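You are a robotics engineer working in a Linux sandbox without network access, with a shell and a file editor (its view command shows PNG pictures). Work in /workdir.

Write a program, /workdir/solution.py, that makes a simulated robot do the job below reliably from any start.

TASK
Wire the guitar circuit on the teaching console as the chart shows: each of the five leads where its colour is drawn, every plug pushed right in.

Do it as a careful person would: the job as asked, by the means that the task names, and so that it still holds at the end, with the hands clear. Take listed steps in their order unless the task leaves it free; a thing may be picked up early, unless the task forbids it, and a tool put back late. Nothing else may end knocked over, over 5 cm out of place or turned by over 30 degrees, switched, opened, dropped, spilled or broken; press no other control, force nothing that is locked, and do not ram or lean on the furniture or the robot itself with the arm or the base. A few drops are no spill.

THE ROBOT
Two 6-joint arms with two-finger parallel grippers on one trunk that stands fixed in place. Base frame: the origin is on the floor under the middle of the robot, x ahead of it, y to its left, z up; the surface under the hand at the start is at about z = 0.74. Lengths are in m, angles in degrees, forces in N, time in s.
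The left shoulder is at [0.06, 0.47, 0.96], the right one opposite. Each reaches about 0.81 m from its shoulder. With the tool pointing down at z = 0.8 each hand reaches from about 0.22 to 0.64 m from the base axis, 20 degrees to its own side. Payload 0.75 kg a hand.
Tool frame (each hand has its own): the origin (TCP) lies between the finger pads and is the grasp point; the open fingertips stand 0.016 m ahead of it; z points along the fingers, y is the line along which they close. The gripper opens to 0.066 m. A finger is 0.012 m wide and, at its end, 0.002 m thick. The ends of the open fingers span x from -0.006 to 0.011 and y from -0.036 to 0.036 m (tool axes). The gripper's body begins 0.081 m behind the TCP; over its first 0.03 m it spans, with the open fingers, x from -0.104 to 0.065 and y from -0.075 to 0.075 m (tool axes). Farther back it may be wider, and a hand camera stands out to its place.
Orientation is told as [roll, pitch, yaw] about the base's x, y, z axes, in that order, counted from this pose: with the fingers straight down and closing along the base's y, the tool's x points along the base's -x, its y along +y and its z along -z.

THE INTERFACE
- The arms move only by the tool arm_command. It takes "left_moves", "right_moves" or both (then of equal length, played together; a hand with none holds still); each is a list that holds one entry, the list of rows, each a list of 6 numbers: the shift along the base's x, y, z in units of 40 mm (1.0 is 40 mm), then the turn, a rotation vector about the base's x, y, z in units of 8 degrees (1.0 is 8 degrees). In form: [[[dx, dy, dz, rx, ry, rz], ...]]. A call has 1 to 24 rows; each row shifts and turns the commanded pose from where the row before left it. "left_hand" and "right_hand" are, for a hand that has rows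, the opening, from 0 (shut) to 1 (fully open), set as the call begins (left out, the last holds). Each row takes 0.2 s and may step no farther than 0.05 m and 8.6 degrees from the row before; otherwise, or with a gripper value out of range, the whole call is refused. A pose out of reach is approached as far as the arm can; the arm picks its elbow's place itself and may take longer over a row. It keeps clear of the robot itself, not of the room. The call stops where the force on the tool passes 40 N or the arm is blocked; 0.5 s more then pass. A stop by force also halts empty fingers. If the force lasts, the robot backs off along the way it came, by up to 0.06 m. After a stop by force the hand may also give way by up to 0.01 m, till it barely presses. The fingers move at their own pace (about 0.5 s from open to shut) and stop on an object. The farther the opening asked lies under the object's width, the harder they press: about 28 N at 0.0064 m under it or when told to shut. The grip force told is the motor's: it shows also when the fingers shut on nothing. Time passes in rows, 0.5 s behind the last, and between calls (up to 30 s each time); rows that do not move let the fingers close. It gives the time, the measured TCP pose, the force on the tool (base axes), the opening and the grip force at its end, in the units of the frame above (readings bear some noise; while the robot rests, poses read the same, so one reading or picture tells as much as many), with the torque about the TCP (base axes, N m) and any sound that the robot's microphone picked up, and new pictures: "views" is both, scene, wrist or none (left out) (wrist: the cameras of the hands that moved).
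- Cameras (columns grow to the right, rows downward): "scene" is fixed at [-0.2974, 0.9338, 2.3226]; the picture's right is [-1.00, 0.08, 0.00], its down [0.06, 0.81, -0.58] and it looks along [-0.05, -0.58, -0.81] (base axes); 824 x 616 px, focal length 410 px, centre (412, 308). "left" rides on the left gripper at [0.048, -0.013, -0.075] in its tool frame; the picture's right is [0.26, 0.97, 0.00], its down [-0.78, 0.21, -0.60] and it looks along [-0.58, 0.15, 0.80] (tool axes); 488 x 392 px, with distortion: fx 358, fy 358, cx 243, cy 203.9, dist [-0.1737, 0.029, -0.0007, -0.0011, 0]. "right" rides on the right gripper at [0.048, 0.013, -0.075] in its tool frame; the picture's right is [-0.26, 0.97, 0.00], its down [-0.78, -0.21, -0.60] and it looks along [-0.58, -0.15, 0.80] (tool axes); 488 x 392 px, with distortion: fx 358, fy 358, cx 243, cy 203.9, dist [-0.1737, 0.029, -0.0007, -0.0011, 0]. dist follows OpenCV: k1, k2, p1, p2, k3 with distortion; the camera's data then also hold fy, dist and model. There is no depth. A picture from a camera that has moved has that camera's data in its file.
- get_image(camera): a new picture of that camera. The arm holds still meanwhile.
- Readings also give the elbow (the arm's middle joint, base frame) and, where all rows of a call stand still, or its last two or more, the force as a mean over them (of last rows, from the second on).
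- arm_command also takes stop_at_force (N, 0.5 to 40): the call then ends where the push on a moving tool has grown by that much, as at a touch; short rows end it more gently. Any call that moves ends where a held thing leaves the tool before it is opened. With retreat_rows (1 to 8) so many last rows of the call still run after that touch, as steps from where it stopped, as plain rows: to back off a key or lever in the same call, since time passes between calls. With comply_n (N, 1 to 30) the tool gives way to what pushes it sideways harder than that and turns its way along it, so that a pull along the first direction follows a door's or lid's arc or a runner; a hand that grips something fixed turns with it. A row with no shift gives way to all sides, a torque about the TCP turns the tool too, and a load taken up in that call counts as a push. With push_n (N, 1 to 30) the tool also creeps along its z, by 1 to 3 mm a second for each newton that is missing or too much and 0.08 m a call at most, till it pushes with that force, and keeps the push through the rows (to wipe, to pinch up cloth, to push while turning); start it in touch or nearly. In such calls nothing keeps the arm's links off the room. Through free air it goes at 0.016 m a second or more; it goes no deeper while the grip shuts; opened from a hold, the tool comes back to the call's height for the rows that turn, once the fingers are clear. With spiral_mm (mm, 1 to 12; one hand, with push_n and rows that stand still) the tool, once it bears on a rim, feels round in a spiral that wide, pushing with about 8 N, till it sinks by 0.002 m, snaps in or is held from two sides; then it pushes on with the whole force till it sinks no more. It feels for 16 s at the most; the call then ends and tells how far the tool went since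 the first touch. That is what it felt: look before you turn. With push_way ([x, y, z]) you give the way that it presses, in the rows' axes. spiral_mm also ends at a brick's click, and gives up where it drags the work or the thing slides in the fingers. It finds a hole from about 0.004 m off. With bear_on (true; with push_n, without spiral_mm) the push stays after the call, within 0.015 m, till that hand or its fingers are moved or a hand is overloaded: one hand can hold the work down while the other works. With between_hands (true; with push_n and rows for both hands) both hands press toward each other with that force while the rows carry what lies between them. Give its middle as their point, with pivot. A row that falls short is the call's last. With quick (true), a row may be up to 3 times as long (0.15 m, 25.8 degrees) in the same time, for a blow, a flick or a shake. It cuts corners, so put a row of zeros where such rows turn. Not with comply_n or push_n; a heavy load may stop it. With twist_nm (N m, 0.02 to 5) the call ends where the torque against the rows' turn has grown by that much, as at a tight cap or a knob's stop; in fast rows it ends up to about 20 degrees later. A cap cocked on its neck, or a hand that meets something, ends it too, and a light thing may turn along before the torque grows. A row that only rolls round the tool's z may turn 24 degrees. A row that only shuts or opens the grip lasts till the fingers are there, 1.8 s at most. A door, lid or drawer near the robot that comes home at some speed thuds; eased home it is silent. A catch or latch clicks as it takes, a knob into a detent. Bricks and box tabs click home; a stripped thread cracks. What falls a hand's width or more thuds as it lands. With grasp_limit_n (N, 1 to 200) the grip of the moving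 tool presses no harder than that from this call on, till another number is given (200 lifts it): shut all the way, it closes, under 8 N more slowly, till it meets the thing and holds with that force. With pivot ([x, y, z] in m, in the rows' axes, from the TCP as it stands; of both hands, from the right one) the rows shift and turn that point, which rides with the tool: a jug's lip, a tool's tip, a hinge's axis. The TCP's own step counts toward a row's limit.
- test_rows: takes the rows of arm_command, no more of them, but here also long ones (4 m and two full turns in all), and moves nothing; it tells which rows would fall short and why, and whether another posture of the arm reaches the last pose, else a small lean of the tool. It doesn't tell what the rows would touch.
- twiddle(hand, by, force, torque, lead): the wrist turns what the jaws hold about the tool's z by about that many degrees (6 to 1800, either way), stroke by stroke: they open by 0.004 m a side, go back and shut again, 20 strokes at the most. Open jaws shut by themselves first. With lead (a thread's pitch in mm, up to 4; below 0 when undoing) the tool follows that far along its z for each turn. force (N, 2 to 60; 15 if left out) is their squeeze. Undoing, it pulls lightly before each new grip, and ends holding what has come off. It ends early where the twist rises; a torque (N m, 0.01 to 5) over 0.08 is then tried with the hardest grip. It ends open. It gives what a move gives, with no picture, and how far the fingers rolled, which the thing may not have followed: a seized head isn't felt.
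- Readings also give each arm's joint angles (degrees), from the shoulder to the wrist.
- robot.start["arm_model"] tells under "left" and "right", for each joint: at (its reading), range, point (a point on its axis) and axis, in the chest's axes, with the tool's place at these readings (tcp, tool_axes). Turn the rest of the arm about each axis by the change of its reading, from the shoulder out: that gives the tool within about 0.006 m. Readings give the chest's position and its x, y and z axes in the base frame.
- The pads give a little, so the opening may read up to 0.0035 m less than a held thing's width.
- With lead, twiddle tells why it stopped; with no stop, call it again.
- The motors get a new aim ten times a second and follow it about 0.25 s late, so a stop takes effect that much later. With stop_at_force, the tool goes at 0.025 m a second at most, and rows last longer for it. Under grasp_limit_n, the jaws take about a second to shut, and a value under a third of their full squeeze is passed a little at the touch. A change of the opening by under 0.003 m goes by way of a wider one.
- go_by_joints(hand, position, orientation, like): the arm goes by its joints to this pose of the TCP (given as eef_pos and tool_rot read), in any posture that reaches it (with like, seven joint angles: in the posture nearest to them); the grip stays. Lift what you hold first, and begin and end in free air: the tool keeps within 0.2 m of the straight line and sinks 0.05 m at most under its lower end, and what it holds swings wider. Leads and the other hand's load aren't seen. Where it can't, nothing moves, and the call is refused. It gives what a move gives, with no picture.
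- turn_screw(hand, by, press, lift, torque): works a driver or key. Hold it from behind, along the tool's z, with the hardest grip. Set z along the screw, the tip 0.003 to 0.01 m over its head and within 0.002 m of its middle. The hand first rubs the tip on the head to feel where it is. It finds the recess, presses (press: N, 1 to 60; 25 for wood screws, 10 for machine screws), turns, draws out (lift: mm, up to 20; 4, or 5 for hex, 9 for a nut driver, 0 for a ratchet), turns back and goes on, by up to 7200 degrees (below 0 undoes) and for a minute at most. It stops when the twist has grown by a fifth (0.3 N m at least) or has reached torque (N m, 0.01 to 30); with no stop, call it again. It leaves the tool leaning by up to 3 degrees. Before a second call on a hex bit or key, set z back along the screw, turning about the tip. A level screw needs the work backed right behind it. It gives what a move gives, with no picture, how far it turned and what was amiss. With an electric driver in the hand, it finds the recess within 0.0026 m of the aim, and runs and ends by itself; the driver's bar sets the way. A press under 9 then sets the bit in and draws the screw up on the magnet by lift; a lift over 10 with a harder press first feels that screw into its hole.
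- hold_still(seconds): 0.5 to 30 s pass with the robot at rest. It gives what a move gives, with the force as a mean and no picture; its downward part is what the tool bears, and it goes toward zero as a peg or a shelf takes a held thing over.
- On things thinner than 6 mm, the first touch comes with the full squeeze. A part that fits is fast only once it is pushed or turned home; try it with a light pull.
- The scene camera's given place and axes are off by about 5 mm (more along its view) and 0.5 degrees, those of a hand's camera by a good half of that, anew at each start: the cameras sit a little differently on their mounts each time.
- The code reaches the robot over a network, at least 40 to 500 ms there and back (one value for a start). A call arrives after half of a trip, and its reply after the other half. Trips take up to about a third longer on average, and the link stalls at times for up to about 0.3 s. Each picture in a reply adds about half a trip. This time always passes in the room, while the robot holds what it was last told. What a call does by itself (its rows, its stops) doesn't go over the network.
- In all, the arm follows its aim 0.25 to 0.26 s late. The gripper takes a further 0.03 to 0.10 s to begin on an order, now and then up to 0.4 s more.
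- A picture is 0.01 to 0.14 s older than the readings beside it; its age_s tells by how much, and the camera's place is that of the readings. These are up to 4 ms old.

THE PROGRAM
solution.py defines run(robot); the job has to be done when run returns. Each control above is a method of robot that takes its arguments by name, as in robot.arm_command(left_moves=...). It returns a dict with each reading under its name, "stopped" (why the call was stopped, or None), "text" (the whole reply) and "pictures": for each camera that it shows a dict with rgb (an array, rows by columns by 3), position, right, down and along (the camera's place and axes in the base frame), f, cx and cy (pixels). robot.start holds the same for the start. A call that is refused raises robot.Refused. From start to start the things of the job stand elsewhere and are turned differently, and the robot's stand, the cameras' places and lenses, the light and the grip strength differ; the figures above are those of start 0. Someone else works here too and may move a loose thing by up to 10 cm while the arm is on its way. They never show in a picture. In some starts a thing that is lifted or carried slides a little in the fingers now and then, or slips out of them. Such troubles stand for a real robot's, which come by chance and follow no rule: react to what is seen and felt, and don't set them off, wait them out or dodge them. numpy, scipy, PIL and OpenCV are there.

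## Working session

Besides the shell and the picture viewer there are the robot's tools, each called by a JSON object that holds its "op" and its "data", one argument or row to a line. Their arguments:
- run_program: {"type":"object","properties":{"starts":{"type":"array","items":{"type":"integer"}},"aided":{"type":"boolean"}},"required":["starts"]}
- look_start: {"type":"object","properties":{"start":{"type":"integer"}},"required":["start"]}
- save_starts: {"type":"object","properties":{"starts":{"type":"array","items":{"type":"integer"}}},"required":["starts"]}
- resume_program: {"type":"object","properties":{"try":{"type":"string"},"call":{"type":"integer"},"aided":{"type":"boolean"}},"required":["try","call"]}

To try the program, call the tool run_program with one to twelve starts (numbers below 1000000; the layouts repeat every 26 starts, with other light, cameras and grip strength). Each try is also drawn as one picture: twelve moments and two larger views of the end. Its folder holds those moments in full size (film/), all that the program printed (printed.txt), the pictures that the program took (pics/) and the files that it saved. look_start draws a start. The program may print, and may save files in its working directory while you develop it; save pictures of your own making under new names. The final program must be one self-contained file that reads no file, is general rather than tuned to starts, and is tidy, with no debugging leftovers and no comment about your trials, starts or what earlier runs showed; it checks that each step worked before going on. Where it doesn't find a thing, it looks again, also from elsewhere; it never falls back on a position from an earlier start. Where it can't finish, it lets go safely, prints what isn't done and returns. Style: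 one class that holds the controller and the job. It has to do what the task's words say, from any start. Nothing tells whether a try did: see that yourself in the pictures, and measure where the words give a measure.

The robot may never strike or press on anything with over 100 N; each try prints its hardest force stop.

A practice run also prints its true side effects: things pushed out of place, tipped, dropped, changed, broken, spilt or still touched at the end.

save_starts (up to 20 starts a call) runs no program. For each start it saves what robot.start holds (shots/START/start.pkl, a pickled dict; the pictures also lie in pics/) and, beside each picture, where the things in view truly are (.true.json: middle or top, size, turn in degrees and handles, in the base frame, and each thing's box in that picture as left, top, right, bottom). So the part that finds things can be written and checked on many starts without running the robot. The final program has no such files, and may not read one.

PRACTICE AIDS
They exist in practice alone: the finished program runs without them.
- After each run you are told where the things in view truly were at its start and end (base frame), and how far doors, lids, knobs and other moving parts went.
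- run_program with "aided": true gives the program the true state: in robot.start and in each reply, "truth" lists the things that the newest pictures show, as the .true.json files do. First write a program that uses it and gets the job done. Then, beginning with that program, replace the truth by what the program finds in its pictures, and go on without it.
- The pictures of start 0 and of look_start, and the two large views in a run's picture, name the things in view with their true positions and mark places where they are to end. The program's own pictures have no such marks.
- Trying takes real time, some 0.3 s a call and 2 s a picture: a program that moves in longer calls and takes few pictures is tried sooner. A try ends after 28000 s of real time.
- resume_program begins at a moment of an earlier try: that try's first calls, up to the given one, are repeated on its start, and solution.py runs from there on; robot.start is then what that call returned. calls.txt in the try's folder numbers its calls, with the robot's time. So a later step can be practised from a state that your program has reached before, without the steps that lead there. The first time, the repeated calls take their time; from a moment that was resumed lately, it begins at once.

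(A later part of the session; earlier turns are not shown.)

```bash
cd /workdir; wc -l src/*.py; cat src/a_geometry.py src/b_console.py
```

```text
  252 src/a_geometry.py
  254 src/b_console.py
  305 src/c_plugs.py
   59 src/d_chart.py
  168 src/e_plans.py
  183 src/m_controller.py
  461 src/n_job.py
 1682 total
"""Wire the guitar circuit on the teaching console as its chart shows.

All seeing and planning is done in the console's frame: the origin lies on the bench under the
middle of the socket face, x points into the console, y to the left, z up.  The arms' readings
are a few millimetres and degrees off, so each wrist picture is aligned with a drawing of the
socket face, which tells where that hand truly is.
"""
from collections import Counter
from contextlib import suppress
from functools import lru_cache
from itertools import product
from types import SimpleNamespace as Record

import cv2
import numpy as np
from scipy import ndimage
from scipy.spatial.transform import Rotation

MM = 0.001
DEG = np.pi / 180
BENCH_Z = 0.74
EX, EY, EZ = np.eye(3)

# The arms.
SIDE = {"left": 1, "right": -1}
JOINTS = [0, 1, 3, 4, 5, 6]
TOOL_DOWN = np.diag([-1.0, 1.0, -1.0])
FULL_OPENING = 0.066
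# Half of the dead band that friction gives each joint.
JOINT_PLAY = np.array([0.09, 1.1, 0.35, 0.03, 0.15, 0.03]) * DEG
# How far a joint's true angle may lie from its reading, and how that wanders over a radian of travel.
JOINT_DOUBT = np.array([1, 1, 1, 2.5, 2, 2.5]) * DEG
JOINT_DRIFT = np.array([0.2, 0.25, 0.35, 0.5, 0.5, 0.5]) * DEG
PICTURE_NOISE = np.diag([0.1 * DEG] * 3 + [0.0002] * 3) ** 2
WORK_POSTURE = np.array([50, 45, 78, -25, 35, 70]) * DEG
MOST_ROWS = 24
# The fingers lean forward so that the arms reach the console and the camera sees the socket.
LEANS = np.array([30, 22, 14]) * DEG
# Outline of a finger in the tool frame, y counted outward from its pad: down the front edge,
# across the end, up the back and round the root.
FINGER = np.array([[-22.4, 5.5, -45], [-1.6, 0, 16.3], [8.1, 0, 16.3], [8.2, 1.2, 16.3],
                   [18.4, 24.6, -34.6], [18.4, 60, -34.6], [0, 60, -52], [0, 5.6, -50]]) * MM

PAD = np.array([3.3, 0, 10.5]) * MM

# The console's face: the label over each socket, and the sockets that share a printed frame.
LABELS = ["OUT", "OUT", "N", "B", "OUT", "IN", "OUT", "IN", "OUT", "IN"]
FRAMES = [(0, 0), (1, 1), (2, 4), (5, 6), (7, 8), (9, 9)]
SOCKET_PITCH = 0.055
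SOCKET_Z = 0.033
SOCKETS = np.array([[0, (4.5 - i) * SOCKET_PITCH, SOCKET_Z] for i in range(10)])
CONSOLE_HALF = 0.3025
CONSOLE_TOP = 0.064

# A plug's own frame: x runs along it to the pin's tip, the origin is the barrel's middle.
BARREL_HALF = 0.014
PLUG_RADIUS = 0.0065
TIP_X = 0.044
TAIL_X = -0.024
PIN_LENGTH = TIP_X - BARREL_HALF
CABLE_LENGTH = 0.38

# The left hand's places; the right hand's mirror them.  Lookouts are x, y, z, heading and lean.
PARKING = np.array([0.27, 0.36, 0.99])
OVERVIEW = (-0.25, 0.15, 0.30, -14, 20)
BENCH_LOOKOUTS = [(-0.27, 0.15, 0.30, -14, 12), (-0.14, 0.20, 0.22, -8, 12), (-0.33, 0.17, 0.28, -10, 4),
                  (-0.16, 0.06, 0.20, -10, 15), (-0.22, 0.30, 0.22, -35, 12), OVERVIEW]
CHART_LOOKOUTS = [(-0.16, 0.07, 0.27, -14, 66), (-0.20, 0.10, 0.25, -25, 66), (-0.20, 0.07, 0.27, 0, 60)]
GRASP_OPENING = 0.020
OVER_SLEEVE = 0.0125
OVER_BARREL = 0.0165
CARRY_Z = 0.058
# What it is worth to spare a plug the detour of being laid down elsewhere first.
RELAY_COST = 2.5
RETRY_COST = 1.4
MOST_STEPS = 45


# ---------------------------------------------------------------- geometry

def turn(vector):
    """Rotation matrix of a rotation vector."""
    return cv2.Rodrigues(np.asarray(vector, float))[0]


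def turn_between(start, end):
    """Rotation vector that takes one orientation to another."""
    return Rotation.from_matrix(end @ start.T).as_rotvec()


def length(vector):
    return np.linalg.norm(vector, axis=-1)


def unit(vector):
    return vector / np.maximum(length(vector), 1e-12)[..., None]


def grid(xs, ys, zs):
    """Points of a plane: the first varying coordinate runs down the rows."""
    return np.stack(np.meshgrid(xs, ys, zs, indexing="ij"), -1).squeeze()


def forward(model, q):
    """Tool position, tool axes and Jacobian of an arm at the joint angles q."""
    rot, shift, axes, points = np.eye(3), np.zeros(3), [], []
    for axis, point, angle in zip(model.axes, model.points, q - model.q0):
        axes.append(rot @ axis)
        points.append(rot @ point + shift)
        step = turn(axis * angle)
        shift, rot = shift + rot @ (point - step @ point), rot @ step
    pos, axes = rot @ model.pos + shift, np.array(axes)
    return pos, rot @ model.rot, np.vstack([np.cross(axes, pos - np.array(points)).T, axes.T])


def inverse(model, pos, rot, q):
    """Joint angles near q that reach the pose, and whether they do."""
    for _ in range(30):
        at, axes, jacobian = forward(model, q)
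        error = np.r_[pos - at, turn_between(axes, rot)]
        if np.abs(error).max() < 1e-5:
            return q, True
        step = np.linalg.solve(jacobian.T @ jacobian + 1e-6 * np.eye(6), jacobian.T @ error)
        q = np.clip(q + step * min(1, 0.3 / np.abs(step).max()), *model.limits.T)
    return q, False


def project(view, points):
    """Pixels at which a view shows the points."""
    local = (points - view.pos) @ view.rot
    depth = np.maximum(local[..., 2], 1e-3)
    x, y = local[..., 0] / depth, local[..., 1] / depth
    k1, k2, p1, p2, k3 = view.dist
    r2 = np.minimum(x * x + y * y, 2.0)
    gain = 1 + r2 * (k1 + r2 * (k2 + r2 * k3))
    bent = np.stack([x * gain + 2 * p1 * x * y + p2 * (r2 + 2 * x * x),
                     y * gain + 2 * p2 * x * y + p1 * (r2 + 2 * y * y)], -1)
    return bent * view.focal + view.centre


def rays(view, pixels):
    """Directions in which the pixels look."""
    ideal = ((np.asarray(pixels, float) - view.centre) / view.focal).reshape(-1, 1, 2)
    flat = cv2.undistortPointsIter(ideal, np.eye(3), view.dist, None, None, (3, 20, 1e-9))[:, 0]
    return (np.c_[flat, np.ones(len(flat))] @ view.rot.T).reshape(*np.shape(pixels)[:-1], 3)


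def on_level(view, pixels, z):
    """Points at height z that the pixels show."""
    ways = rays(view, pixels)
    return view.pos + ways * ((z - view.pos[2]) / np.minimum(ways[..., 2:], -1e-3))


def sample(image, pixels, outside=0):
    """Values of an image at an array of pixel positions."""
    flat = np.asarray(pixels, np.float32)
    flat = flat.reshape(-1, flat.shape[-2], 2)
    values = cv2.remap(image, flat, None, cv2.INTER_LINEAR, borderValue=(outside,) * 4)
    return values.reshape(*np.shape(pixels)[:-1], *image.shape[2:])


def blur(image, sigma):
    return cv2.GaussianBlur(image, (0, 0), sigma)


def disc(radius):
    size = 2 * max(int(round(radius)), 1) + 1
    return cv2.getStructuringElement(cv2.MORPH_ELLIPSE, (size, size))


def changed(record, **changes):
    return Record(**{**vars(record), **changes})


def moved(thing, twist, pivot):
    """A view or plug after a turn about the pivot and a shift."""
    rot = turn(twist[:3])
    return changed(thing, rot=rot @ thing.rot, pos=pivot + rot @ (thing.pos - pivot) + twist[3:])


def placed(thing, pos, rot):
    """A view or plug, given in a frame with this pose, in the frame's parent."""
    return changed(thing, pos=pos + rot @ thing.pos, rot=rot @ thing.rot)


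def relative(thing, pos, rot):
    """A view or plug in the frame with this pose."""
    return placed(thing, -rot.T @ pos, rot.T)


def pixel_jacobian(view, points, pivot):
    """How the points' pixels change as the points turn about the pivot and shift."""
    here = project(view, points)
    slopes = np.stack([project(view, points + 1e-5 * axis) - here for axis in np.eye(3)], -1) / 1e-5
    return here, np.concatenate([np.cross((points - pivot)[:, None], slopes), slopes], -1)


def nearest_edges(image, pixels, normals, reach, falling=False):
    """Offsets along the normals to the strongest nearby edge, and that edge's strength."""
    steps = np.arange(-reach - 1, reach + 1.01, 0.25)
    profile = sample(image, pixels[:, None] + steps[:, None] * normals[:, None])
    change = (profile[:, :-4] - profile[:, 4:]).reshape(len(pixels), len(steps) - 4, -1)
    change = length(np.maximum(change, 0) if falling else change)
    offsets = steps[2:-2]
    best = np.argmax(change * (1 - 0.4 * (offsets / reach) ** 2), axis=1)
    near = np.abs(offsets - offsets[best, None]) <= 1
    strength = change[np.arange(len(best)), best]
    weights = near * np.maximum(change - 0.7 * strength[:, None], 0) + 1e-9
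    return weights @ offsets / weights.sum(1), strength


# ---------------------------------------------------------------- the hand in its own picture

def finger_outlines(opening):
    return [FINGER * [1, side, 1] + [0, side * opening / 2, 0] for side in (1, -1)]


def finger_mask(view, opening):
    """Pixels that the fingers cover; the view is given in the tool frame."""
    mask = np.zeros(view.rgb.shape[:2], np.uint8)
    for corners in finger_outlines(opening):
        edges = np.linspace(corners, np.roll(corners, -1, 0), 12, axis=1).reshape(-1, 3)
        cv2.fillPoly(mask, [project(view, edges).round().astype(np.int32)], 1)
    return cv2.dilate(mask, disc(3)) > 0


def fit_mount(view, opening):
    """The camera's true place in the tool frame, from the fingers' edges, and the share found."""
    points, ways = [], []
    for root, front, back, outer, heel, *_ in finger_outlines(opening):
        for start, end, shares in ((front, root, np.linspace(0.03, 0.25, 12)),
                                   (front, back, np.linspace(0.2, 0.8, 8)),
                                   (outer, heel, np.linspace(0.05, 0.37, 14))):
            points += [start + share * (end - start) for share in shares]
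            ways += [unit(end - start) * MM] * len(shares)
    points, ways = np.array(points), np.array(ways)
    dark = blur(np.clip(view.rgb.max(-1), 35, 110).astype(np.float32), 0.7)
    shift = np.zeros(6)
    for reach in (24, 16, 10, 6, 4, 3, 2):
        trial = moved(view, shift, np.zeros(3))
        pixels, slopes = pixel_jacobian(trial, points, np.zeros(3))
        normals = unit(project(trial, points + ways) - pixels)[:, ::-1] * [1, -1]
        offsets, strength = nearest_edges(dark, pixels, normals, reach)
        rows = -np.einsum("ni,nij->nj", normals, slopes[..., 3:])
        step = np.zeros(3)
        for _ in range(5):
            weights = (strength > 12) / (1 + ((offsets - rows @ step) * 4 / reach) ** 2)
            step = np.linalg.solve(rows.T * weights @ rows + np.eye(3) / 0.004 ** 2,
                                   rows.T * weights @ offsets - shift[3:] / 0.004 ** 2)
        shift[3:] += step
    return view.pos + shift[3:], np.mean((strength > 12) & (np.abs(offsets) < 1))


# ---------------------------------------------------------------- the console

FACE_STEP = 0.0005
FACE_POINTS = grid(0, np.arange(620, -621, -1) * FACE_STEP,
                   np.arange(140, -9, -1) * FACE_STEP).swapaxes(0, 1)


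def arc(u, v, radius_u, radius_v, start=0, end=360):
    angles = np.linspace(start, end, 24) * DEG
    return list(zip(u + radius_u * np.cos(angles), v + radius_v * np.sin(angles)))


def label_strokes(label):
    """A label's pen strokes, in millimetres to the right of and above its socket."""
    low, high = 12.0, 23.0

    def stem(u):
        return [(u, low - 2), (u, high + 2)]

    def letter_n(u):
        return [stem(u), [(u + 0.4, high - 0.3), (u + 6.9, low + 0.3)], stem(u + 7.3)]

    letter_u = [(-2.75, high + 2), *arc(0.9, 16.15, 3.65, 3.35, 180, 360), (4.55, high + 2)]
    return {"OUT": [arc(-11.15, 17.5, 4.4, 4.7), letter_u,
                    [(7.95, 22.15), (15.45, 22.15)], [(11.65, 22.15), (11.65, low - 2)]],
            "IN": [stem(-6.05), *letter_n(-1.65)],
            "N": letter_n(-4.1),
            "B": [stem(-3.9), [(-3.9, 22.15), *arc(0.7, 19.95, 2.4, 2.2, 90, -90), (-3.9, 17.75)],
                  [(-3.9, 17.55), *arc(0.9, 15.2, 2.8, 2.35, 90, -90), (-3.9, 12.85)]]}[label]


@lru_cache
def face_drawing():
    """The light marks of the socket face, sampled at FACE_POINTS."""
    fine = 5
    image = np.zeros(np.multiply(FACE_POINTS.shape[:2], fine), np.uint8)
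    scale = fine * MM / FACE_STEP

    def place(socket, points):
        corner = (FACE_POINTS[0, 0] - SOCKETS[socket])[1:] / MM
        return (corner + np.multiply(points, [1, -1])) * scale + (fine - 1) / 2

    def draw(socket, points, width, shade):
        line = (place(socket, points) * 16).round().astype(np.int32)
        cv2.polylines(image, [line], False, shade, round(width * scale), cv2.LINE_8, 4)

    for socket, label in enumerate(LABELS):
        for stroke in label_strokes(label):
            draw(socket, stroke, 2.0, 255)
    top, bottom = place(0, [(0, 23.15), (0, 11.85)])[:, 1].round().astype(int)
    image[:top] = image[bottom + 1:] = 0
    for first, last in FRAMES:
        left, right = -20.7, 20.9 + (last - first) * SOCKET_PITCH / MM
        corners = [(right, 21.6), (left, 21.6), (left, -21.8), (right, -21.8)]
        outline = sum((arc(*corner, 5, 5, 90 * i, 90 * i + 90) for i, corner in enumerate(corners)), [])
        draw(first, outline + outline[:1], 0.7, 255)
    for socket in range(len(SOCKETS)):
        for radius, shade in ((7.25, 215), (3.85, 0)):
            centre = (place(socket, (0, 0)) * 16).round().astype(int)
            cv2.circle(image, tuple(centre), round(radius * scale * 16), shade, -1, cv2.LINE_8, 4)
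    return cv2.resize(image, FACE_POINTS.shape[1::-1], interpolation=cv2.INTER_AREA) / np.float32(255)


def face_picture(view, hidden):
    """The face's light marks seen square on and where they are in sight; None if too few are."""
    in_sight = (~hidden).astype(np.float32)
    columns = np.flatnonzero(sample(in_sight, project(view, FACE_POINTS[10::20, ::10])).max(0) > 0.5)
    if len(columns) < 2:
        return None
    span = slice(max(10 * columns[0] - 40, 0), 10 * columns[-1] + 40)
    points = FACE_POINTS[:, span]
    pixels = project(view, points)
    grey = sample(view.rgb.min(-1).astype(np.float32), pixels)
    marks = cv2.morphologyEx(blur(grey, 0.6), cv2.MORPH_TOPHAT, np.ones((23, 23), np.uint8))
    inside = (np.abs(points[..., 1]) < 0.285) & (np.abs(points[..., 2] - SOCKET_Z) < 0.029)
    seen = (sample(in_sight, pixels) > 0.99) & inside
    if (face_drawing()[:, span] * seen).sum() * (FACE_STEP / MM) ** 2 < 60:
        return None
    return Record(marks=marks, seen=seen, points=points, span=span)


def match_sockets(face, view, reach):
    """The sockets found within reach of where the view expects them, with their pixels."""
    margin = round(reach / FACE_STEP)
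    marks = np.pad(blur(face.marks * face.seen, 1.5), margin + 40)
    seen = np.pad(face.seen, margin + 40)
    drawing = blur(face_drawing(), 2.0)
    matches = []
    for socket in SOCKETS:
        col, row = ((FACE_POINTS[0, 0] - socket)[1:] / FACE_STEP).round().astype(int)
        if not face.span.start <= col < face.span.start + face.seen.shape[1]:
            continue
        patch = drawing[row - 52:row + 22, col - 38:col + 39]
        top, left = row - 12, col - face.span.start + 2
        window = np.s_[top:top + 74 + 2 * margin, left:left + 77 + 2 * margin]
        _, score, _, (right, down) = cv2.minMaxLoc(cv2.matchTemplate(marks[window], patch, cv2.TM_CCOEFF_NORMED))
        if score > 0.62 and np.average(seen[window][down:down + 74, right:right + 77], weights=patch) > 0.6:
            shift = np.array([0, right - margin, down - margin]) * FACE_STEP
            matches.append((socket, project(view, socket - shift)))
    return matches


def match_whole(face, view, reach):
    """A point of the face with its pixel, from shifting all that is in sight over the drawing."""
    margin = round(reach / FACE_STEP)
    drawing, seen = np.pad(blur(face_drawing(), 2.0)[:, face.span], margin), face.seen.astype(np.float32)
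    marks = blur(face.marks, 1.5) * seen
    overlap = cv2.matchTemplate(drawing, marks, cv2.TM_CCORR)
    right, down = cv2.minMaxLoc(overlap / np.sqrt(cv2.matchTemplate(drawing ** 2, seen, cv2.TM_CCORR) + 20))[3]
    middle = np.average(face.points[face.seen], axis=0, weights=marks[face.seen] ** 2 + 1)
    return [(middle - np.array([0, right - margin, down - margin]) * FACE_STEP, project(view, middle))]


def fit_points(view, points, pixels, pivot, spread, noise=1.0):
    """The twist of the camera, held in by its spread, that puts the points on their pixels."""
    twist = np.zeros(6)
    for scale in (100, 30, 10, 5, 3, 3):
        here, slopes = pixel_jacobian(moved(view, twist, pivot), points, pivot + twist[3:])
        errors = pixels - here
        weights = np.repeat(1 / (1 + (length(errors) / scale / noise) ** 2), 2) / noise ** 2
        rows, prior = -slopes.reshape(-1, 6), np.linalg.inv(spread)
        twist += np.linalg.solve(rows.T * weights @ rows + prior,
                                 rows.T * weights @ errors.ravel() - prior @ twist)
    return twist


def face_likeness(face):
    """Correlation of a face picture with the drawing."""
    pair = np.cov(blur(face.marks, 1.5)[face.seen], blur(face_drawing()[:, face.span], 2.0)[face.seen])
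    return pair[0, 1] / np.sqrt(pair[0, 0] * pair[1, 1] + 1e-9)


def face_equations(view, face, pivot, sigma):
    """Normal equations for the camera twist that lays the picture's marks on the drawing's."""
    seen = face.seen.astype(np.float32)
    middle = face.points[face.seen].mean(0)
    pixel_size = MM / length(project(view, middle + np.eye(3)[1:] * MM) - project(view, middle))
    softness = np.hypot(0.9 * pixel_size / FACE_STEP, 0.6)
    drawing = cv2.GaussianBlur(face_drawing()[:, face.span], (0, 0), softness[0], sigmaY=softness[1])
    drawing, marks = blur(drawing, sigma), blur(face.marks, sigma)
    trust = np.clip(4 * blur(seen, 1.5 * sigma) - 3, 0, 1) * seen

    # Shadows dim the marks, so their brightness is fitted place by place.
    def mean(image):
        return cv2.boxFilter(image * trust, -1, (41, 41)) / (cv2.boxFilter(trust, -1, (41, 41)) + 1e-3)

    marks, plain = marks - mean(marks), drawing - mean(drawing)
    overall = max((marks * plain * trust).sum() / ((plain * plain * trust).sum() + 1e-6), 5)
    gain = (mean(marks * plain) + 0.002 * overall) / (mean(plain * plain) + 0.002)
    errors = marks / np.clip(gain, 0.5 * overall, 1.6 * overall) - plain
    weights = trust / (1 + blur(errors * errors, 3) / 0.09 ** 2) ** 2
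    down, right = np.gradient(drawing, FACE_STEP)
    used = (weights > 0.02) & (np.hypot(down, right) > 8)
    points, sight = face.points[used], face.points[used] - view.pos
    slopes = -np.c_[np.zeros(used.sum()), right[used], down[used]]
    slopes[:, 0] = -(slopes * sight).sum(1) / sight[:, 0]
    rows = np.c_[np.cross(points - pivot, slopes), slopes]
    weights = weights[used] / (0.25 ** 2 * (sigma ** 2 + softness.prod()) * 4)
    return rows.T * weights @ rows, rows.T * weights @ errors[used]


def align_face(view, hidden, pivot, spread):
    """Twist of the camera that fits the socket face, and its new spread; None if none fits."""
    face, prior = face_picture(view, hidden), np.linalg.inv(spread)
    if face is None:
        return None
    distance = length(SOCKETS - view.pos).min()
    doubt = np.sqrt(np.trace(spread[:3, :3])) * distance + np.sqrt(np.trace(spread[3:, 3:]))
    reach = np.clip(2 * doubt, 0.008, 0.022)
    points, pixels = map(np.array, zip(*match_sockets(face, view, reach) or match_whole(face, view, reach)))
    twist = fit_points(view, points, pixels, pivot, spread, noise=1.5)
    for sigma in (4, 3, 2, 1.5, 1.5, 1, 1, 1):
        trial = moved(view, twist, pivot)
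        face = face_picture(trial, hidden)
        if face is None:
            return None
        information, pull = face_equations(trial, face, pivot + twist[3:], sigma)
        twist += np.linalg.solve(information + prior, pull - prior @ twist)
    likeness = face_likeness(face)
    if likeness < 0.7 or twist @ prior @ twist > 150:
        return None
    return Record(twist=twist, spread=np.linalg.inv(information + prior), likeness=likeness)


def ring_row(view, hidden):
    """Pixels of the longest row of socket rings and their steps along it; the view is in base axes."""
    step, best = 0.0007, ([], [])
    heights = np.arange(0.12, -0.06, -step) + BENCH_Z
    for ahead in (0.48, 0.55, 0.63):
        points = grid(ahead, np.arange(0.45, -0.45, -step) + view.pos[1], heights).swapaxes(0, 1)
        pixels = project(view, points)
        grey = sample(view.rgb.min(-1).astype(np.float32), pixels)
        radius = np.hypot(*np.mgrid[-15:16, -15:16]) * step / MM
        ring = blur((np.abs(radius - 5.5) < 1.7).astype(np.float32), 1.2)
        scores = np.pad(cv2.matchTemplate(grey, ring, cv2.TM_CCOEFF_NORMED), 15)
        scores *= (sample((~hidden).astype(np.float32), pixels) > 0.9) & (blur(grey, 4) > 15)
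        peaks = (scores > 0.8) & (scores == ndimage.maximum_filter(scores, 21))
        spots, quality = points[peaks], scores[peaks]
        for first, second in product(spots, spots):
            pitch = second - first
            if not (0.04 < -pitch[1] < 0.075 and abs(pitch[2]) < 0.012):
                continue
            steps = (spots - first) @ pitch / (pitch @ pitch)
            aside = length(spots - first - steps[:, None] * pitch)
            fits = (aside < 0.003) & (np.abs(steps - steps.round()) < 0.2) & (np.abs(steps) < 5)
            if quality[fits].sum() > sum(best[0]):
                best = quality[fits], (pixels[peaks][fits], steps[fits].round().astype(int))
    return best[1] if len(best[0]) >= 2 else None


def find_console(view, hidden, expected=None):
    """The same view in the console's frame, from a view in base axes; None if that is unclear.

    Expected is about where the camera is in the console's frame, if that is known.
    """
    row = ring_row(view, hidden)
    if row is None:
        return None
    pixels, steps = row
    steps = steps - steps.min()
    if steps.max() >= len(SOCKETS):
        return None
    origin = on_level(view, pixels, BENCH_Z + SOCKET_Z).mean(0) - SOCKETS[steps].mean(0)
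    guess = moved(view, np.r_[0, 0, 0, -origin], view.pos)
    spread = np.diag([4 * DEG, 4 * DEG, 20 * DEG, 0.1, 0.1, 0.012]) ** 2
    guess = moved(guess, fit_points(guess, SOCKETS[steps], pixels, guess.pos, spread), guess.pos)
    spread = np.diag([2 * DEG] * 3 + [0.008] * 3) ** 2
    ranked = []
    for first in range(len(SOCKETS) - steps.max()):
        trial = moved(guess, np.r_[0, 0, 0, SOCKETS[first] - SOCKETS[0]], guess.pos)
        if expected is not None and abs(trial.pos - expected)[1] > 0.09:
            continue
        fit = align_face(trial, hidden, trial.pos, spread)
        if fit:
            trial = moved(trial, fit.twist, trial.pos)
            ranked.append((fit.likeness - 0.5 * dark_beyond_ends(trial, hidden), trial))
    ranked.sort(key=lambda entry: -entry[0])
    if not ranked or ranked[0][0] < 0.72 or (len(ranked) > 1 and ranked[0][0] - ranked[1][0] < 0.06):
        return None
    return ranked[0][1]


def dark_beyond_ends(view, hidden):
    """How far the places of the wooden end caps fail to look like wood, from 0 to 1."""
    worst = 0.0
    for side in (1, -1):
        pixels = project(view, grid(0, side * np.linspace(0.297, 0.300, 3), np.linspace(0.015, 0.05, 8)))
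        seen = sample((~hidden).astype(np.float32), pixels) > 0.9
        red, _, blue = sample(view.rgb.astype(np.float32), pixels)[seen].T
        if seen.sum() > 8:
            worst = max(worst, np.mean(red < 1.4 * blue))
    return worst
```

```bash
cd /workdir; cat src/c_plugs.py
```

```text
# ---------------------------------------------------------------- the plugs

# Each lead's tint: the logarithms of red over green and blue over green, less those of the bench.
TINTS = {"red": (1.0, 0.12), "yellow": (0.09, -1.0), "blue": (-0.55, 0.8), "green": (-0.77, -0.37),
         "white": (-0.08, 0.2)}


def section(x, half_width, corner):
    """Points round a rounded square across a plug; the measures are in millimetres."""
    angles = (np.linspace(0, 90, 5) + np.arange(0, 360, 90)[:, None]).ravel() * DEG
    centres = np.repeat([[1, 1], [-1, 1], [-1, -1], [1, -1]], 5, axis=0) * (half_width - corner)
    return np.c_[np.full(20, x), centres + corner * np.c_[np.cos(angles), np.sin(angles)]] * MM


# A plug's convex parts from tail to tip.
CABLE, SLEEVE, BARREL, PIN = range(4)
PLUG_PARTS = [np.vstack([section(*measures) for measures in part]) for part in (
    [(-33, 3.0, 3.0), (-24, 2.4, 2.4)],
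    [(-24, 3.0, 3.0), (-14, 4.3, 4.3)],
    [(-14, 6.0, 2.3), (-13.5, 6.5, 2.8), (13.5, 6.5, 2.8), (14, 6.0, 2.3)],
    [(14, 3.2, 3.2), (41.9, 3.2, 3.2), (43.4, 2.2, 2.2), (44, 0.4, 0.4)])]
# Places along a plug where its cable shows the lead's colour, and where its pin does not.
ENDS = np.array([[-28, -32, -36], [28, 32, 36]]) * MM
# The degrees by which a barrel may be spun off its flats.
SPINS = (0, -22, 22, 45)


def ramp(values, start, end):
    return np.clip((values - start) / (end - start), 0, 1).astype(np.float32)


def log_colours(rgb):
    """Red over green, blue over green and brightness, as logarithms."""
    red, green, blue = np.moveaxis(np.log(rgb + np.float32(6)), -1, 0)
    return np.stack([red - green, blue - green, (red + green + blue) / 3], -1)


def colour_maps(view):
    """How much each pixel looks like each lead, or black, judged against the bench."""
    rgb = blur(view.rgb.astype(np.float32), 0.7)
    pixels = np.stack(np.meshgrid(np.arange(4, rgb.shape[1], 8), np.arange(4, rgb.shape[0], 8)), -1)
    x, y, _ = np.moveaxis(on_level(view, pixels, 0), -1, 0)
    on_bench = (x < -0.005) & (x > -0.42) & (y > -0.28) & (y < 0.45) & ~view.hidden[4::8, 4::8]
    bench = np.median(rgb[4::8, 4::8][on_bench if on_bench.sum() > 30 else ~view.hidden[4::8, 4::8]], axis=0)
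    logs = log_colours(rgb) - log_colours(bench)
    maps = {"rgb": rgb, "black": ramp(rgb.max(-1) / bench.max(), 0.7, 0.22)}
    for colour, tint in TINTS.items():
        tint = np.float32(tint)
        share = logs[..., :2] @ tint / (tint @ tint)
        aside = length(logs[..., :2] - share[..., None] * tint)
        if colour == "white":
            maps[colour] = (ramp(share, 0.25, 0.75) * ramp(share, 2.4, 1.8) * ramp(aside, 0.16, 0.09)
                            * ramp(logs[..., 2], -0.7, -0.15))
        else:
            low, high = (0.55, 0.8) if colour == "blue" else (0.2, 0.7)
            maps[colour] = (ramp(share, low, high) * ramp(aside - 0.25 * share * length(tint), 0.2, 0.08)
                            * ramp(logs[..., 2], -2.0, -1.6))
            maps["black"] *= 1 - maps[colour]
    for colour in TINTS:
        maps["besides", colour] = np.max([maps[other] for other in TINTS if other != colour], axis=0)
    return maps


def plug_hulls(view, plug):
    """For each part of a plug: the points outside the console that outline it, and their pixels."""
    hulls, rot = [], plug.rot @ turn(plug.spin * EX)
    for part in PLUG_PARTS:
        points = plug.pos + part @ rot.T
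        points[:, 0] = np.minimum(points[:, 0], 0.001)
        pixels = project(view, points).astype(np.float32)
        order = cv2.convexHull(pixels, returnPoints=False)[:, 0]
        hulls.append((points[order], pixels[order]))
    return hulls


def plug_mask(view, plugs, margin, parts=slice(None)):
    """Pixels that the plugs, or some parts of them, cover, widened by a margin."""
    mask = np.zeros(view.rgb.shape[:2], np.uint8)
    for plug in plugs:
        if (plug.pos - view.pos) @ view.rot[:, 2] > 0.04:
            for _, pixels in plug_hulls(view, plug)[parts]:
                cv2.fillConvexPoly(mask, pixels.round().astype(np.int32), 1)
    return cv2.dilate(mask, disc(margin)) > 0


def plug_outline(view, plug):
    """The visible outline of sleeve, barrel and pin: points, outward normals and part numbers."""
    hulls = plug_hulls(view, plug)
    from_behind = (plug.pos - view.pos) @ plug.rot[:, 0] > 0
    points, normals, parts = [], [], []
    for part, count in ((SLEEVE, 28), (BARREL, 56), (PIN, 36)):
        corners, pixels = (np.vstack([each, each[:1]]) for each in hulls[part])
        sides = np.diff(pixels, axis=0)
        way = np.r_[0, np.cumsum(length(sides))]
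        stations = (np.arange(count) + 0.5) * way[-1] / count
        side = np.searchsorted(way, stations) - 1
        share = ((stations - way[side]) / length(sides[side]))[:, None]
        spots = pixels[side] + share * sides[side]
        visible = np.ones(count, bool)
        for other in {part - 1 if from_behind else part + 1, CABLE} & set(range(4)):
            visible &= [cv2.pointPolygonTest(hulls[other][1], tuple(spot), True) < -0.7 for spot in spots]
        points.append((corners[side] + share * (corners[side + 1] - corners[side]))[visible])
        normals.append((unit(sides[side])[:, ::-1] * [1, -1])[visible])
        parts += [part] * visible.sum()
    return np.vstack(points), np.vstack(normals), np.array(parts)


def outline_contrast(view, plug, shifts=np.zeros((1, 2))):
    """How well barrel and sleeve stand out along the outline, for each shift of it in pixels."""
    points, normals, parts = plug_outline(view, plug)
    pixels = project(view, points) + shifts[:, None]
    step = normals * max(1.5, 0.0015 * view.focal[0] / length(plug.pos - view.pos))
    in_sight = sample((~view.hidden).astype(np.float32), pixels - step)
    bare = 1 - sample(view.maps["besides", plug.colour], pixels - step)
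    scores = []
    for part, image in ((BARREL, view.maps[plug.colour]), (SLEEVE, view.maps["black"])):
        own = parts == part
        contrast = (sample(image, pixels - step) - sample(image, pixels + step, outside=1)) * in_sight * bare
        scores.append(contrast[:, own].sum(1) / np.maximum(bare[:, own].sum(1), max(0.65 * own.sum(), 6)))
    return scores


def likeness(view, plug, shifts=np.zeros((1, 2))):
    barrel, sleeve = outline_contrast(view, plug, shifts)
    return barrel + 0.7 * sleeve


def search_plug(view, trials, reach):
    """The trial plug that fits best when shifted by up to reach, with that shift in pixels."""
    reach = reach * view.focal[0] / length(trials[0].pos - view.pos)
    shifts = np.array(list(product(np.linspace(-reach, reach, 15), repeat=2)))
    scores = np.array([likeness(view, trial, shifts) for trial in trials])
    best, shift = np.unravel_index(scores.argmax(), scores.shape)
    return trials[best], shifts[shift]


def plug_edges(view, plug, reach):
    """For a plug's outline: how it moves with the plug, how far off the edges lie, and how surely."""
    points, normals, parts = plug_outline(view, plug)
    pixels, slopes = pixel_jacobian(view, points, plug.pos)
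    reach = max(reach * view.focal[0] / length(plug.pos - view.pos), 2)
    offsets, trust = np.zeros((2, len(points)))
    for part, name, least in ((BARREL, plug.colour, 0.1), (SLEEVE, "black", 0.1), (PIN, "rgb", 14)):
        own = parts == part
        if own.any():
            offsets[own], strength = nearest_edges(view.maps[name], pixels[own], normals[own], reach,
                                                   falling=part != PIN)
            trust[own] = ramp(strength, 0.5 * least, 1.5 * least)
    trust *= sample((~view.hidden).astype(np.float32), pixels + normals * offsets[:, None]) > 0.99
    return np.einsum("ni,nij->nj", normals, slopes), offsets, trust, np.full(len(points), reach)


def fit_plug(views, guess, spread):
    """The plug moved onto its edges in the pictures; spread tells how it may turn and shift."""
    twist, prior = np.zeros(6), np.linalg.inv(spread)
    for reach in np.array([2.5, 2, 1.5, 1, 0.7, 0.7]) * MM:
        edges = [plug_edges(view, moved(guess, twist, guess.pos), reach) for view in views]
        (rows, offsets, trust, reaches), step = map(np.concatenate, zip(*edges)), np.zeros(6)
        for _ in range(4):
            weights = trust / (1 + ((offsets - rows @ step) * 3 / reaches) ** 2) / 1.2 ** 2
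            step = np.linalg.solve(rows.T * weights @ rows + prior, rows.T * weights @ offsets - prior @ twist)
        twist += step
    plug = moved(guess, twist, guess.pos)
    plug.barrel, plug.sleeve = np.max([outline_contrast(view, plug) for view in views], axis=0)[:, 0]
    ends = project(views[0], plug.pos + ENDS[..., None] * plug.rot[:, 0])
    cable, pin = sample(views[0].maps[plug.colour], ends).mean(1)
    plug.score = plug.barrel + plug.sleeve + 0.5 * (cable - pin)
    return plug


def own_spread(rot, degrees, millimetres):
    """Spread of a twist whose sizes are given about and along a thing's own axes."""
    axes = np.kron(np.eye(2), rot)
    return axes @ np.diag(np.r_[np.multiply(degrees, DEG), np.multiply(millimetres, MM)] ** 2) @ axes.T


def lying_plug(colour, x, y, heading):
    return Record(colour=colour, pos=np.array([x, y, PLUG_RADIUS]), rot=turn(heading * EZ), spin=0.0)


def heading_of(plug):
    return np.arctan2(plug.rot[1, 0], plug.rot[0, 0])


def socketed_plug(colour, socket, roll=0.0, short=0.0):
    return Record(colour=colour, pos=SOCKETS[socket] - (BARREL_HALF + short) * EX, rot=turn(roll * EX), spin=0.0)


def sticking_out(plug):
    return -BARREL_HALF - plug.pos[0]


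def tip_of(plug):
    return plug.pos + TIP_X * plug.rot[:, 0]


def points_along(plug, start=TAIL_X, end=TIP_X):
    return plug.pos + np.outer(np.linspace(start, end, 12), plug.rot[:, 0])


def variants(plug, pitches=(0,), swings=(0,), spins=(None,)):
    """The plug pitched, swung and with its barrel spun by any of these degrees."""
    return [changed(plug, rot=plug.rot @ turn(np.array([0, pitch, swing]) * DEG),
                    spin=plug.spin if spin is None else spin * DEG)
            for pitch, swing, spin in product(pitches, swings, spins)]


def loose_plugs(view, colours):
    """The plugs of these colours that lie on the bench."""
    points = grid(np.arange(-0.44, 0, 0.0015), np.arange(-0.55, 0.55, 0.0015), PLUG_RADIUS)
    pixels = project(view, points)
    usable = (sample((~view.hidden).astype(np.float32), pixels) * (points[..., 0] < -0.004)
              * (length(points - view.pos) < min(0.62, 4.5 * view.pos[2])))
    found = []
    for colour in colours:
        tinted = sample(view.maps[colour], pixels)
        filled = blur(cv2.blur(tinted * usable.astype(np.float32), (9, 9)) - cv2.blur(tinted, (31, 31)), 2)
        peaks = np.argwhere((filled > 0.24) & (filled == ndimage.maximum_filter(filled, 13)))
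        for row, col in sorted(peaks, key=lambda peak: -filled[tuple(peak)])[:12]:
            trials = variants(lying_plug(colour, *points[row, col, :2], 0), swings=range(0, 360, 20))
            plug, shift = search_plug(view, trials, 0.008)
            place = on_level(view, project(view, plug.pos) + shift, PLUG_RADIUS)[:2]
            for plug in variants(lying_plug(colour, *place, heading_of(plug)), swings=(0, 180)):
                plug = fit_plug([view], plug, own_spread(plug.rot, (3, 1, 15), (4, 4, 0.3)))
                if plug.barrel > 0.42 and plug.sleeve > 0.2:
                    found.append(plug)
    return distinct(found)


def distinct(plugs):
    """The plugs, best seen first, less those that are only a second sighting of another."""
    kept = []
    for plug in sorted(plugs, key=lambda plug: -plug.score):
        if all(length(plug.pos - other.pos) > (0.017 if other.colour == plug.colour else 0.008)
               for other in kept):
            kept.append(plug)
    return kept


def closely_seen(views, plug):
    """A loose plug found again in close views from both sides; it may be propped up on cables."""
    stages = [(np.linspace(-24, 24, 25), np.arange(0, 21, 4), dict(swings=range(-24, 25, 12))),
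              (np.linspace(-4, 4, 9), (-2, 0, 2), dict(pitches=(-12, 0, 12), swings=(-5, 0, 5), spins=SPINS))]
    for sides, ups, ways in stages:
        shifts, trials = grid(sides, sides, ups).reshape(-1, 3) * MM, variants(plug, **ways)
        places = plug.pos + shifts
        scores = np.array([sum(likeness(view, trial, project(view, places) - project(view, plug.pos))
                               for view in views) - 0.5 * abs(trial.rot[2, 0]) - 0.1 * bool(trial.spin)
                           for trial in trials])
        scores -= 8 * np.abs(places[:, 2] - PLUG_RADIUS) + 4 * length(shifts)
        best, place = np.unravel_index(scores.argmax(), scores.shape)
        plug = changed(trials[best], pos=places[place])
    plug = fit_plug(views, plug, own_spread(plug.rot, (3, 4, 5), (2, 2, 2)))
    return plug if plug.pos[2] > PLUG_RADIUS + 0.003 else settled(plug)


def settled(plug):
    """The plug laid flat on the bench."""
    return changed(plug, pos=np.r_[plug.pos[:2], PLUG_RADIUS], rot=turn(heading_of(plug) * EZ))


def refound(view, trials, reach, spread):
    """The best of the trial plugs, found again after it has shifted by up to reach."""
    plug, shift = search_plug(view, trials, reach)
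    slopes = pixel_jacobian(view, plug.pos[None], plug.pos)[1][0, :, 3:]
    gain = spread[3:, 3:] @ slopes.T @ np.linalg.inv(slopes @ spread[3:, 3:] @ slopes.T + np.eye(2))
    return fit_plug([view], changed(plug, pos=plug.pos + gain @ shift), spread)


def plug_in_socket(view, colour, socket):
    """The plug of this colour that sticks in a socket, however far; None if there is none."""
    trials = [socketed_plug(colour, socket, roll * DEG, short * MM)
              for roll in (-30, 0, 30) for short in range(0, 25, 2)]
    start = max(trials, key=lambda trial: likeness(view, trial)[0])
    plug = fit_plug([view], start, own_spread(start.rot, (10, 1.5, 1), (3, 0.7, 0.7)))
    return plug if plug.barrel + 0.2 * plug.sleeve > 0.5 else None


def in_plain_sight(view, plug):
    pixels = project(view, points_along(plug, TAIL_X, BARREL_HALF))
    return sample((~view.hidden).astype(np.float32), pixels).min() > 0.99 and length(plug.pos - view.pos) < 0.55


def cable_finder(views, plug):
    """A function that tells how surely points lie in a lead, this plug itself left out."""
    tail, images = changed(plug, pos=plug.pos - 0.012 * plug.rot[:, 0]), []
    for view in views:
        own = {"white": plug_mask(view, [plug], 3, slice(PIN, None)), plug.colour: plug_mask(view, [plug, tail], 4)}
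        leads = np.max([np.where(own.get(colour, False), 0, view.maps[colour]) for colour in TINTS], axis=0)
        images.append(np.maximum(cv2.dilate(leads, disc(3)), view.fingers))
    return lambda points: np.min([sample(image, project(view, points), outside=0.3)
                                  for view, image in zip(views, images)], axis=0)


def snagged(view, plug):
    """How surely another lead is seen lying on a held plug; white counts only as a band right across,
    since the pin itself looks white."""
    axis, surety = np.linspace(-0.005, TIP_X - 0.003, 45)[:, None], 0
    for colour, slope in product(TINTS.keys() - {plug.colour}, (-1, -0.5, 0, 0.5, 1)):
        across = np.linspace(-1, 1, 9) * (0.007 if colour == "white" else 0.001)
        points = plug.pos + (axis + slope * across)[..., None] * plug.rot[:, 0] + across[:, None] * plug.rot[:, 1]
        surety = max(surety, sample(view.maps[colour], project(view, points)).min(1).max())
    return surety
```

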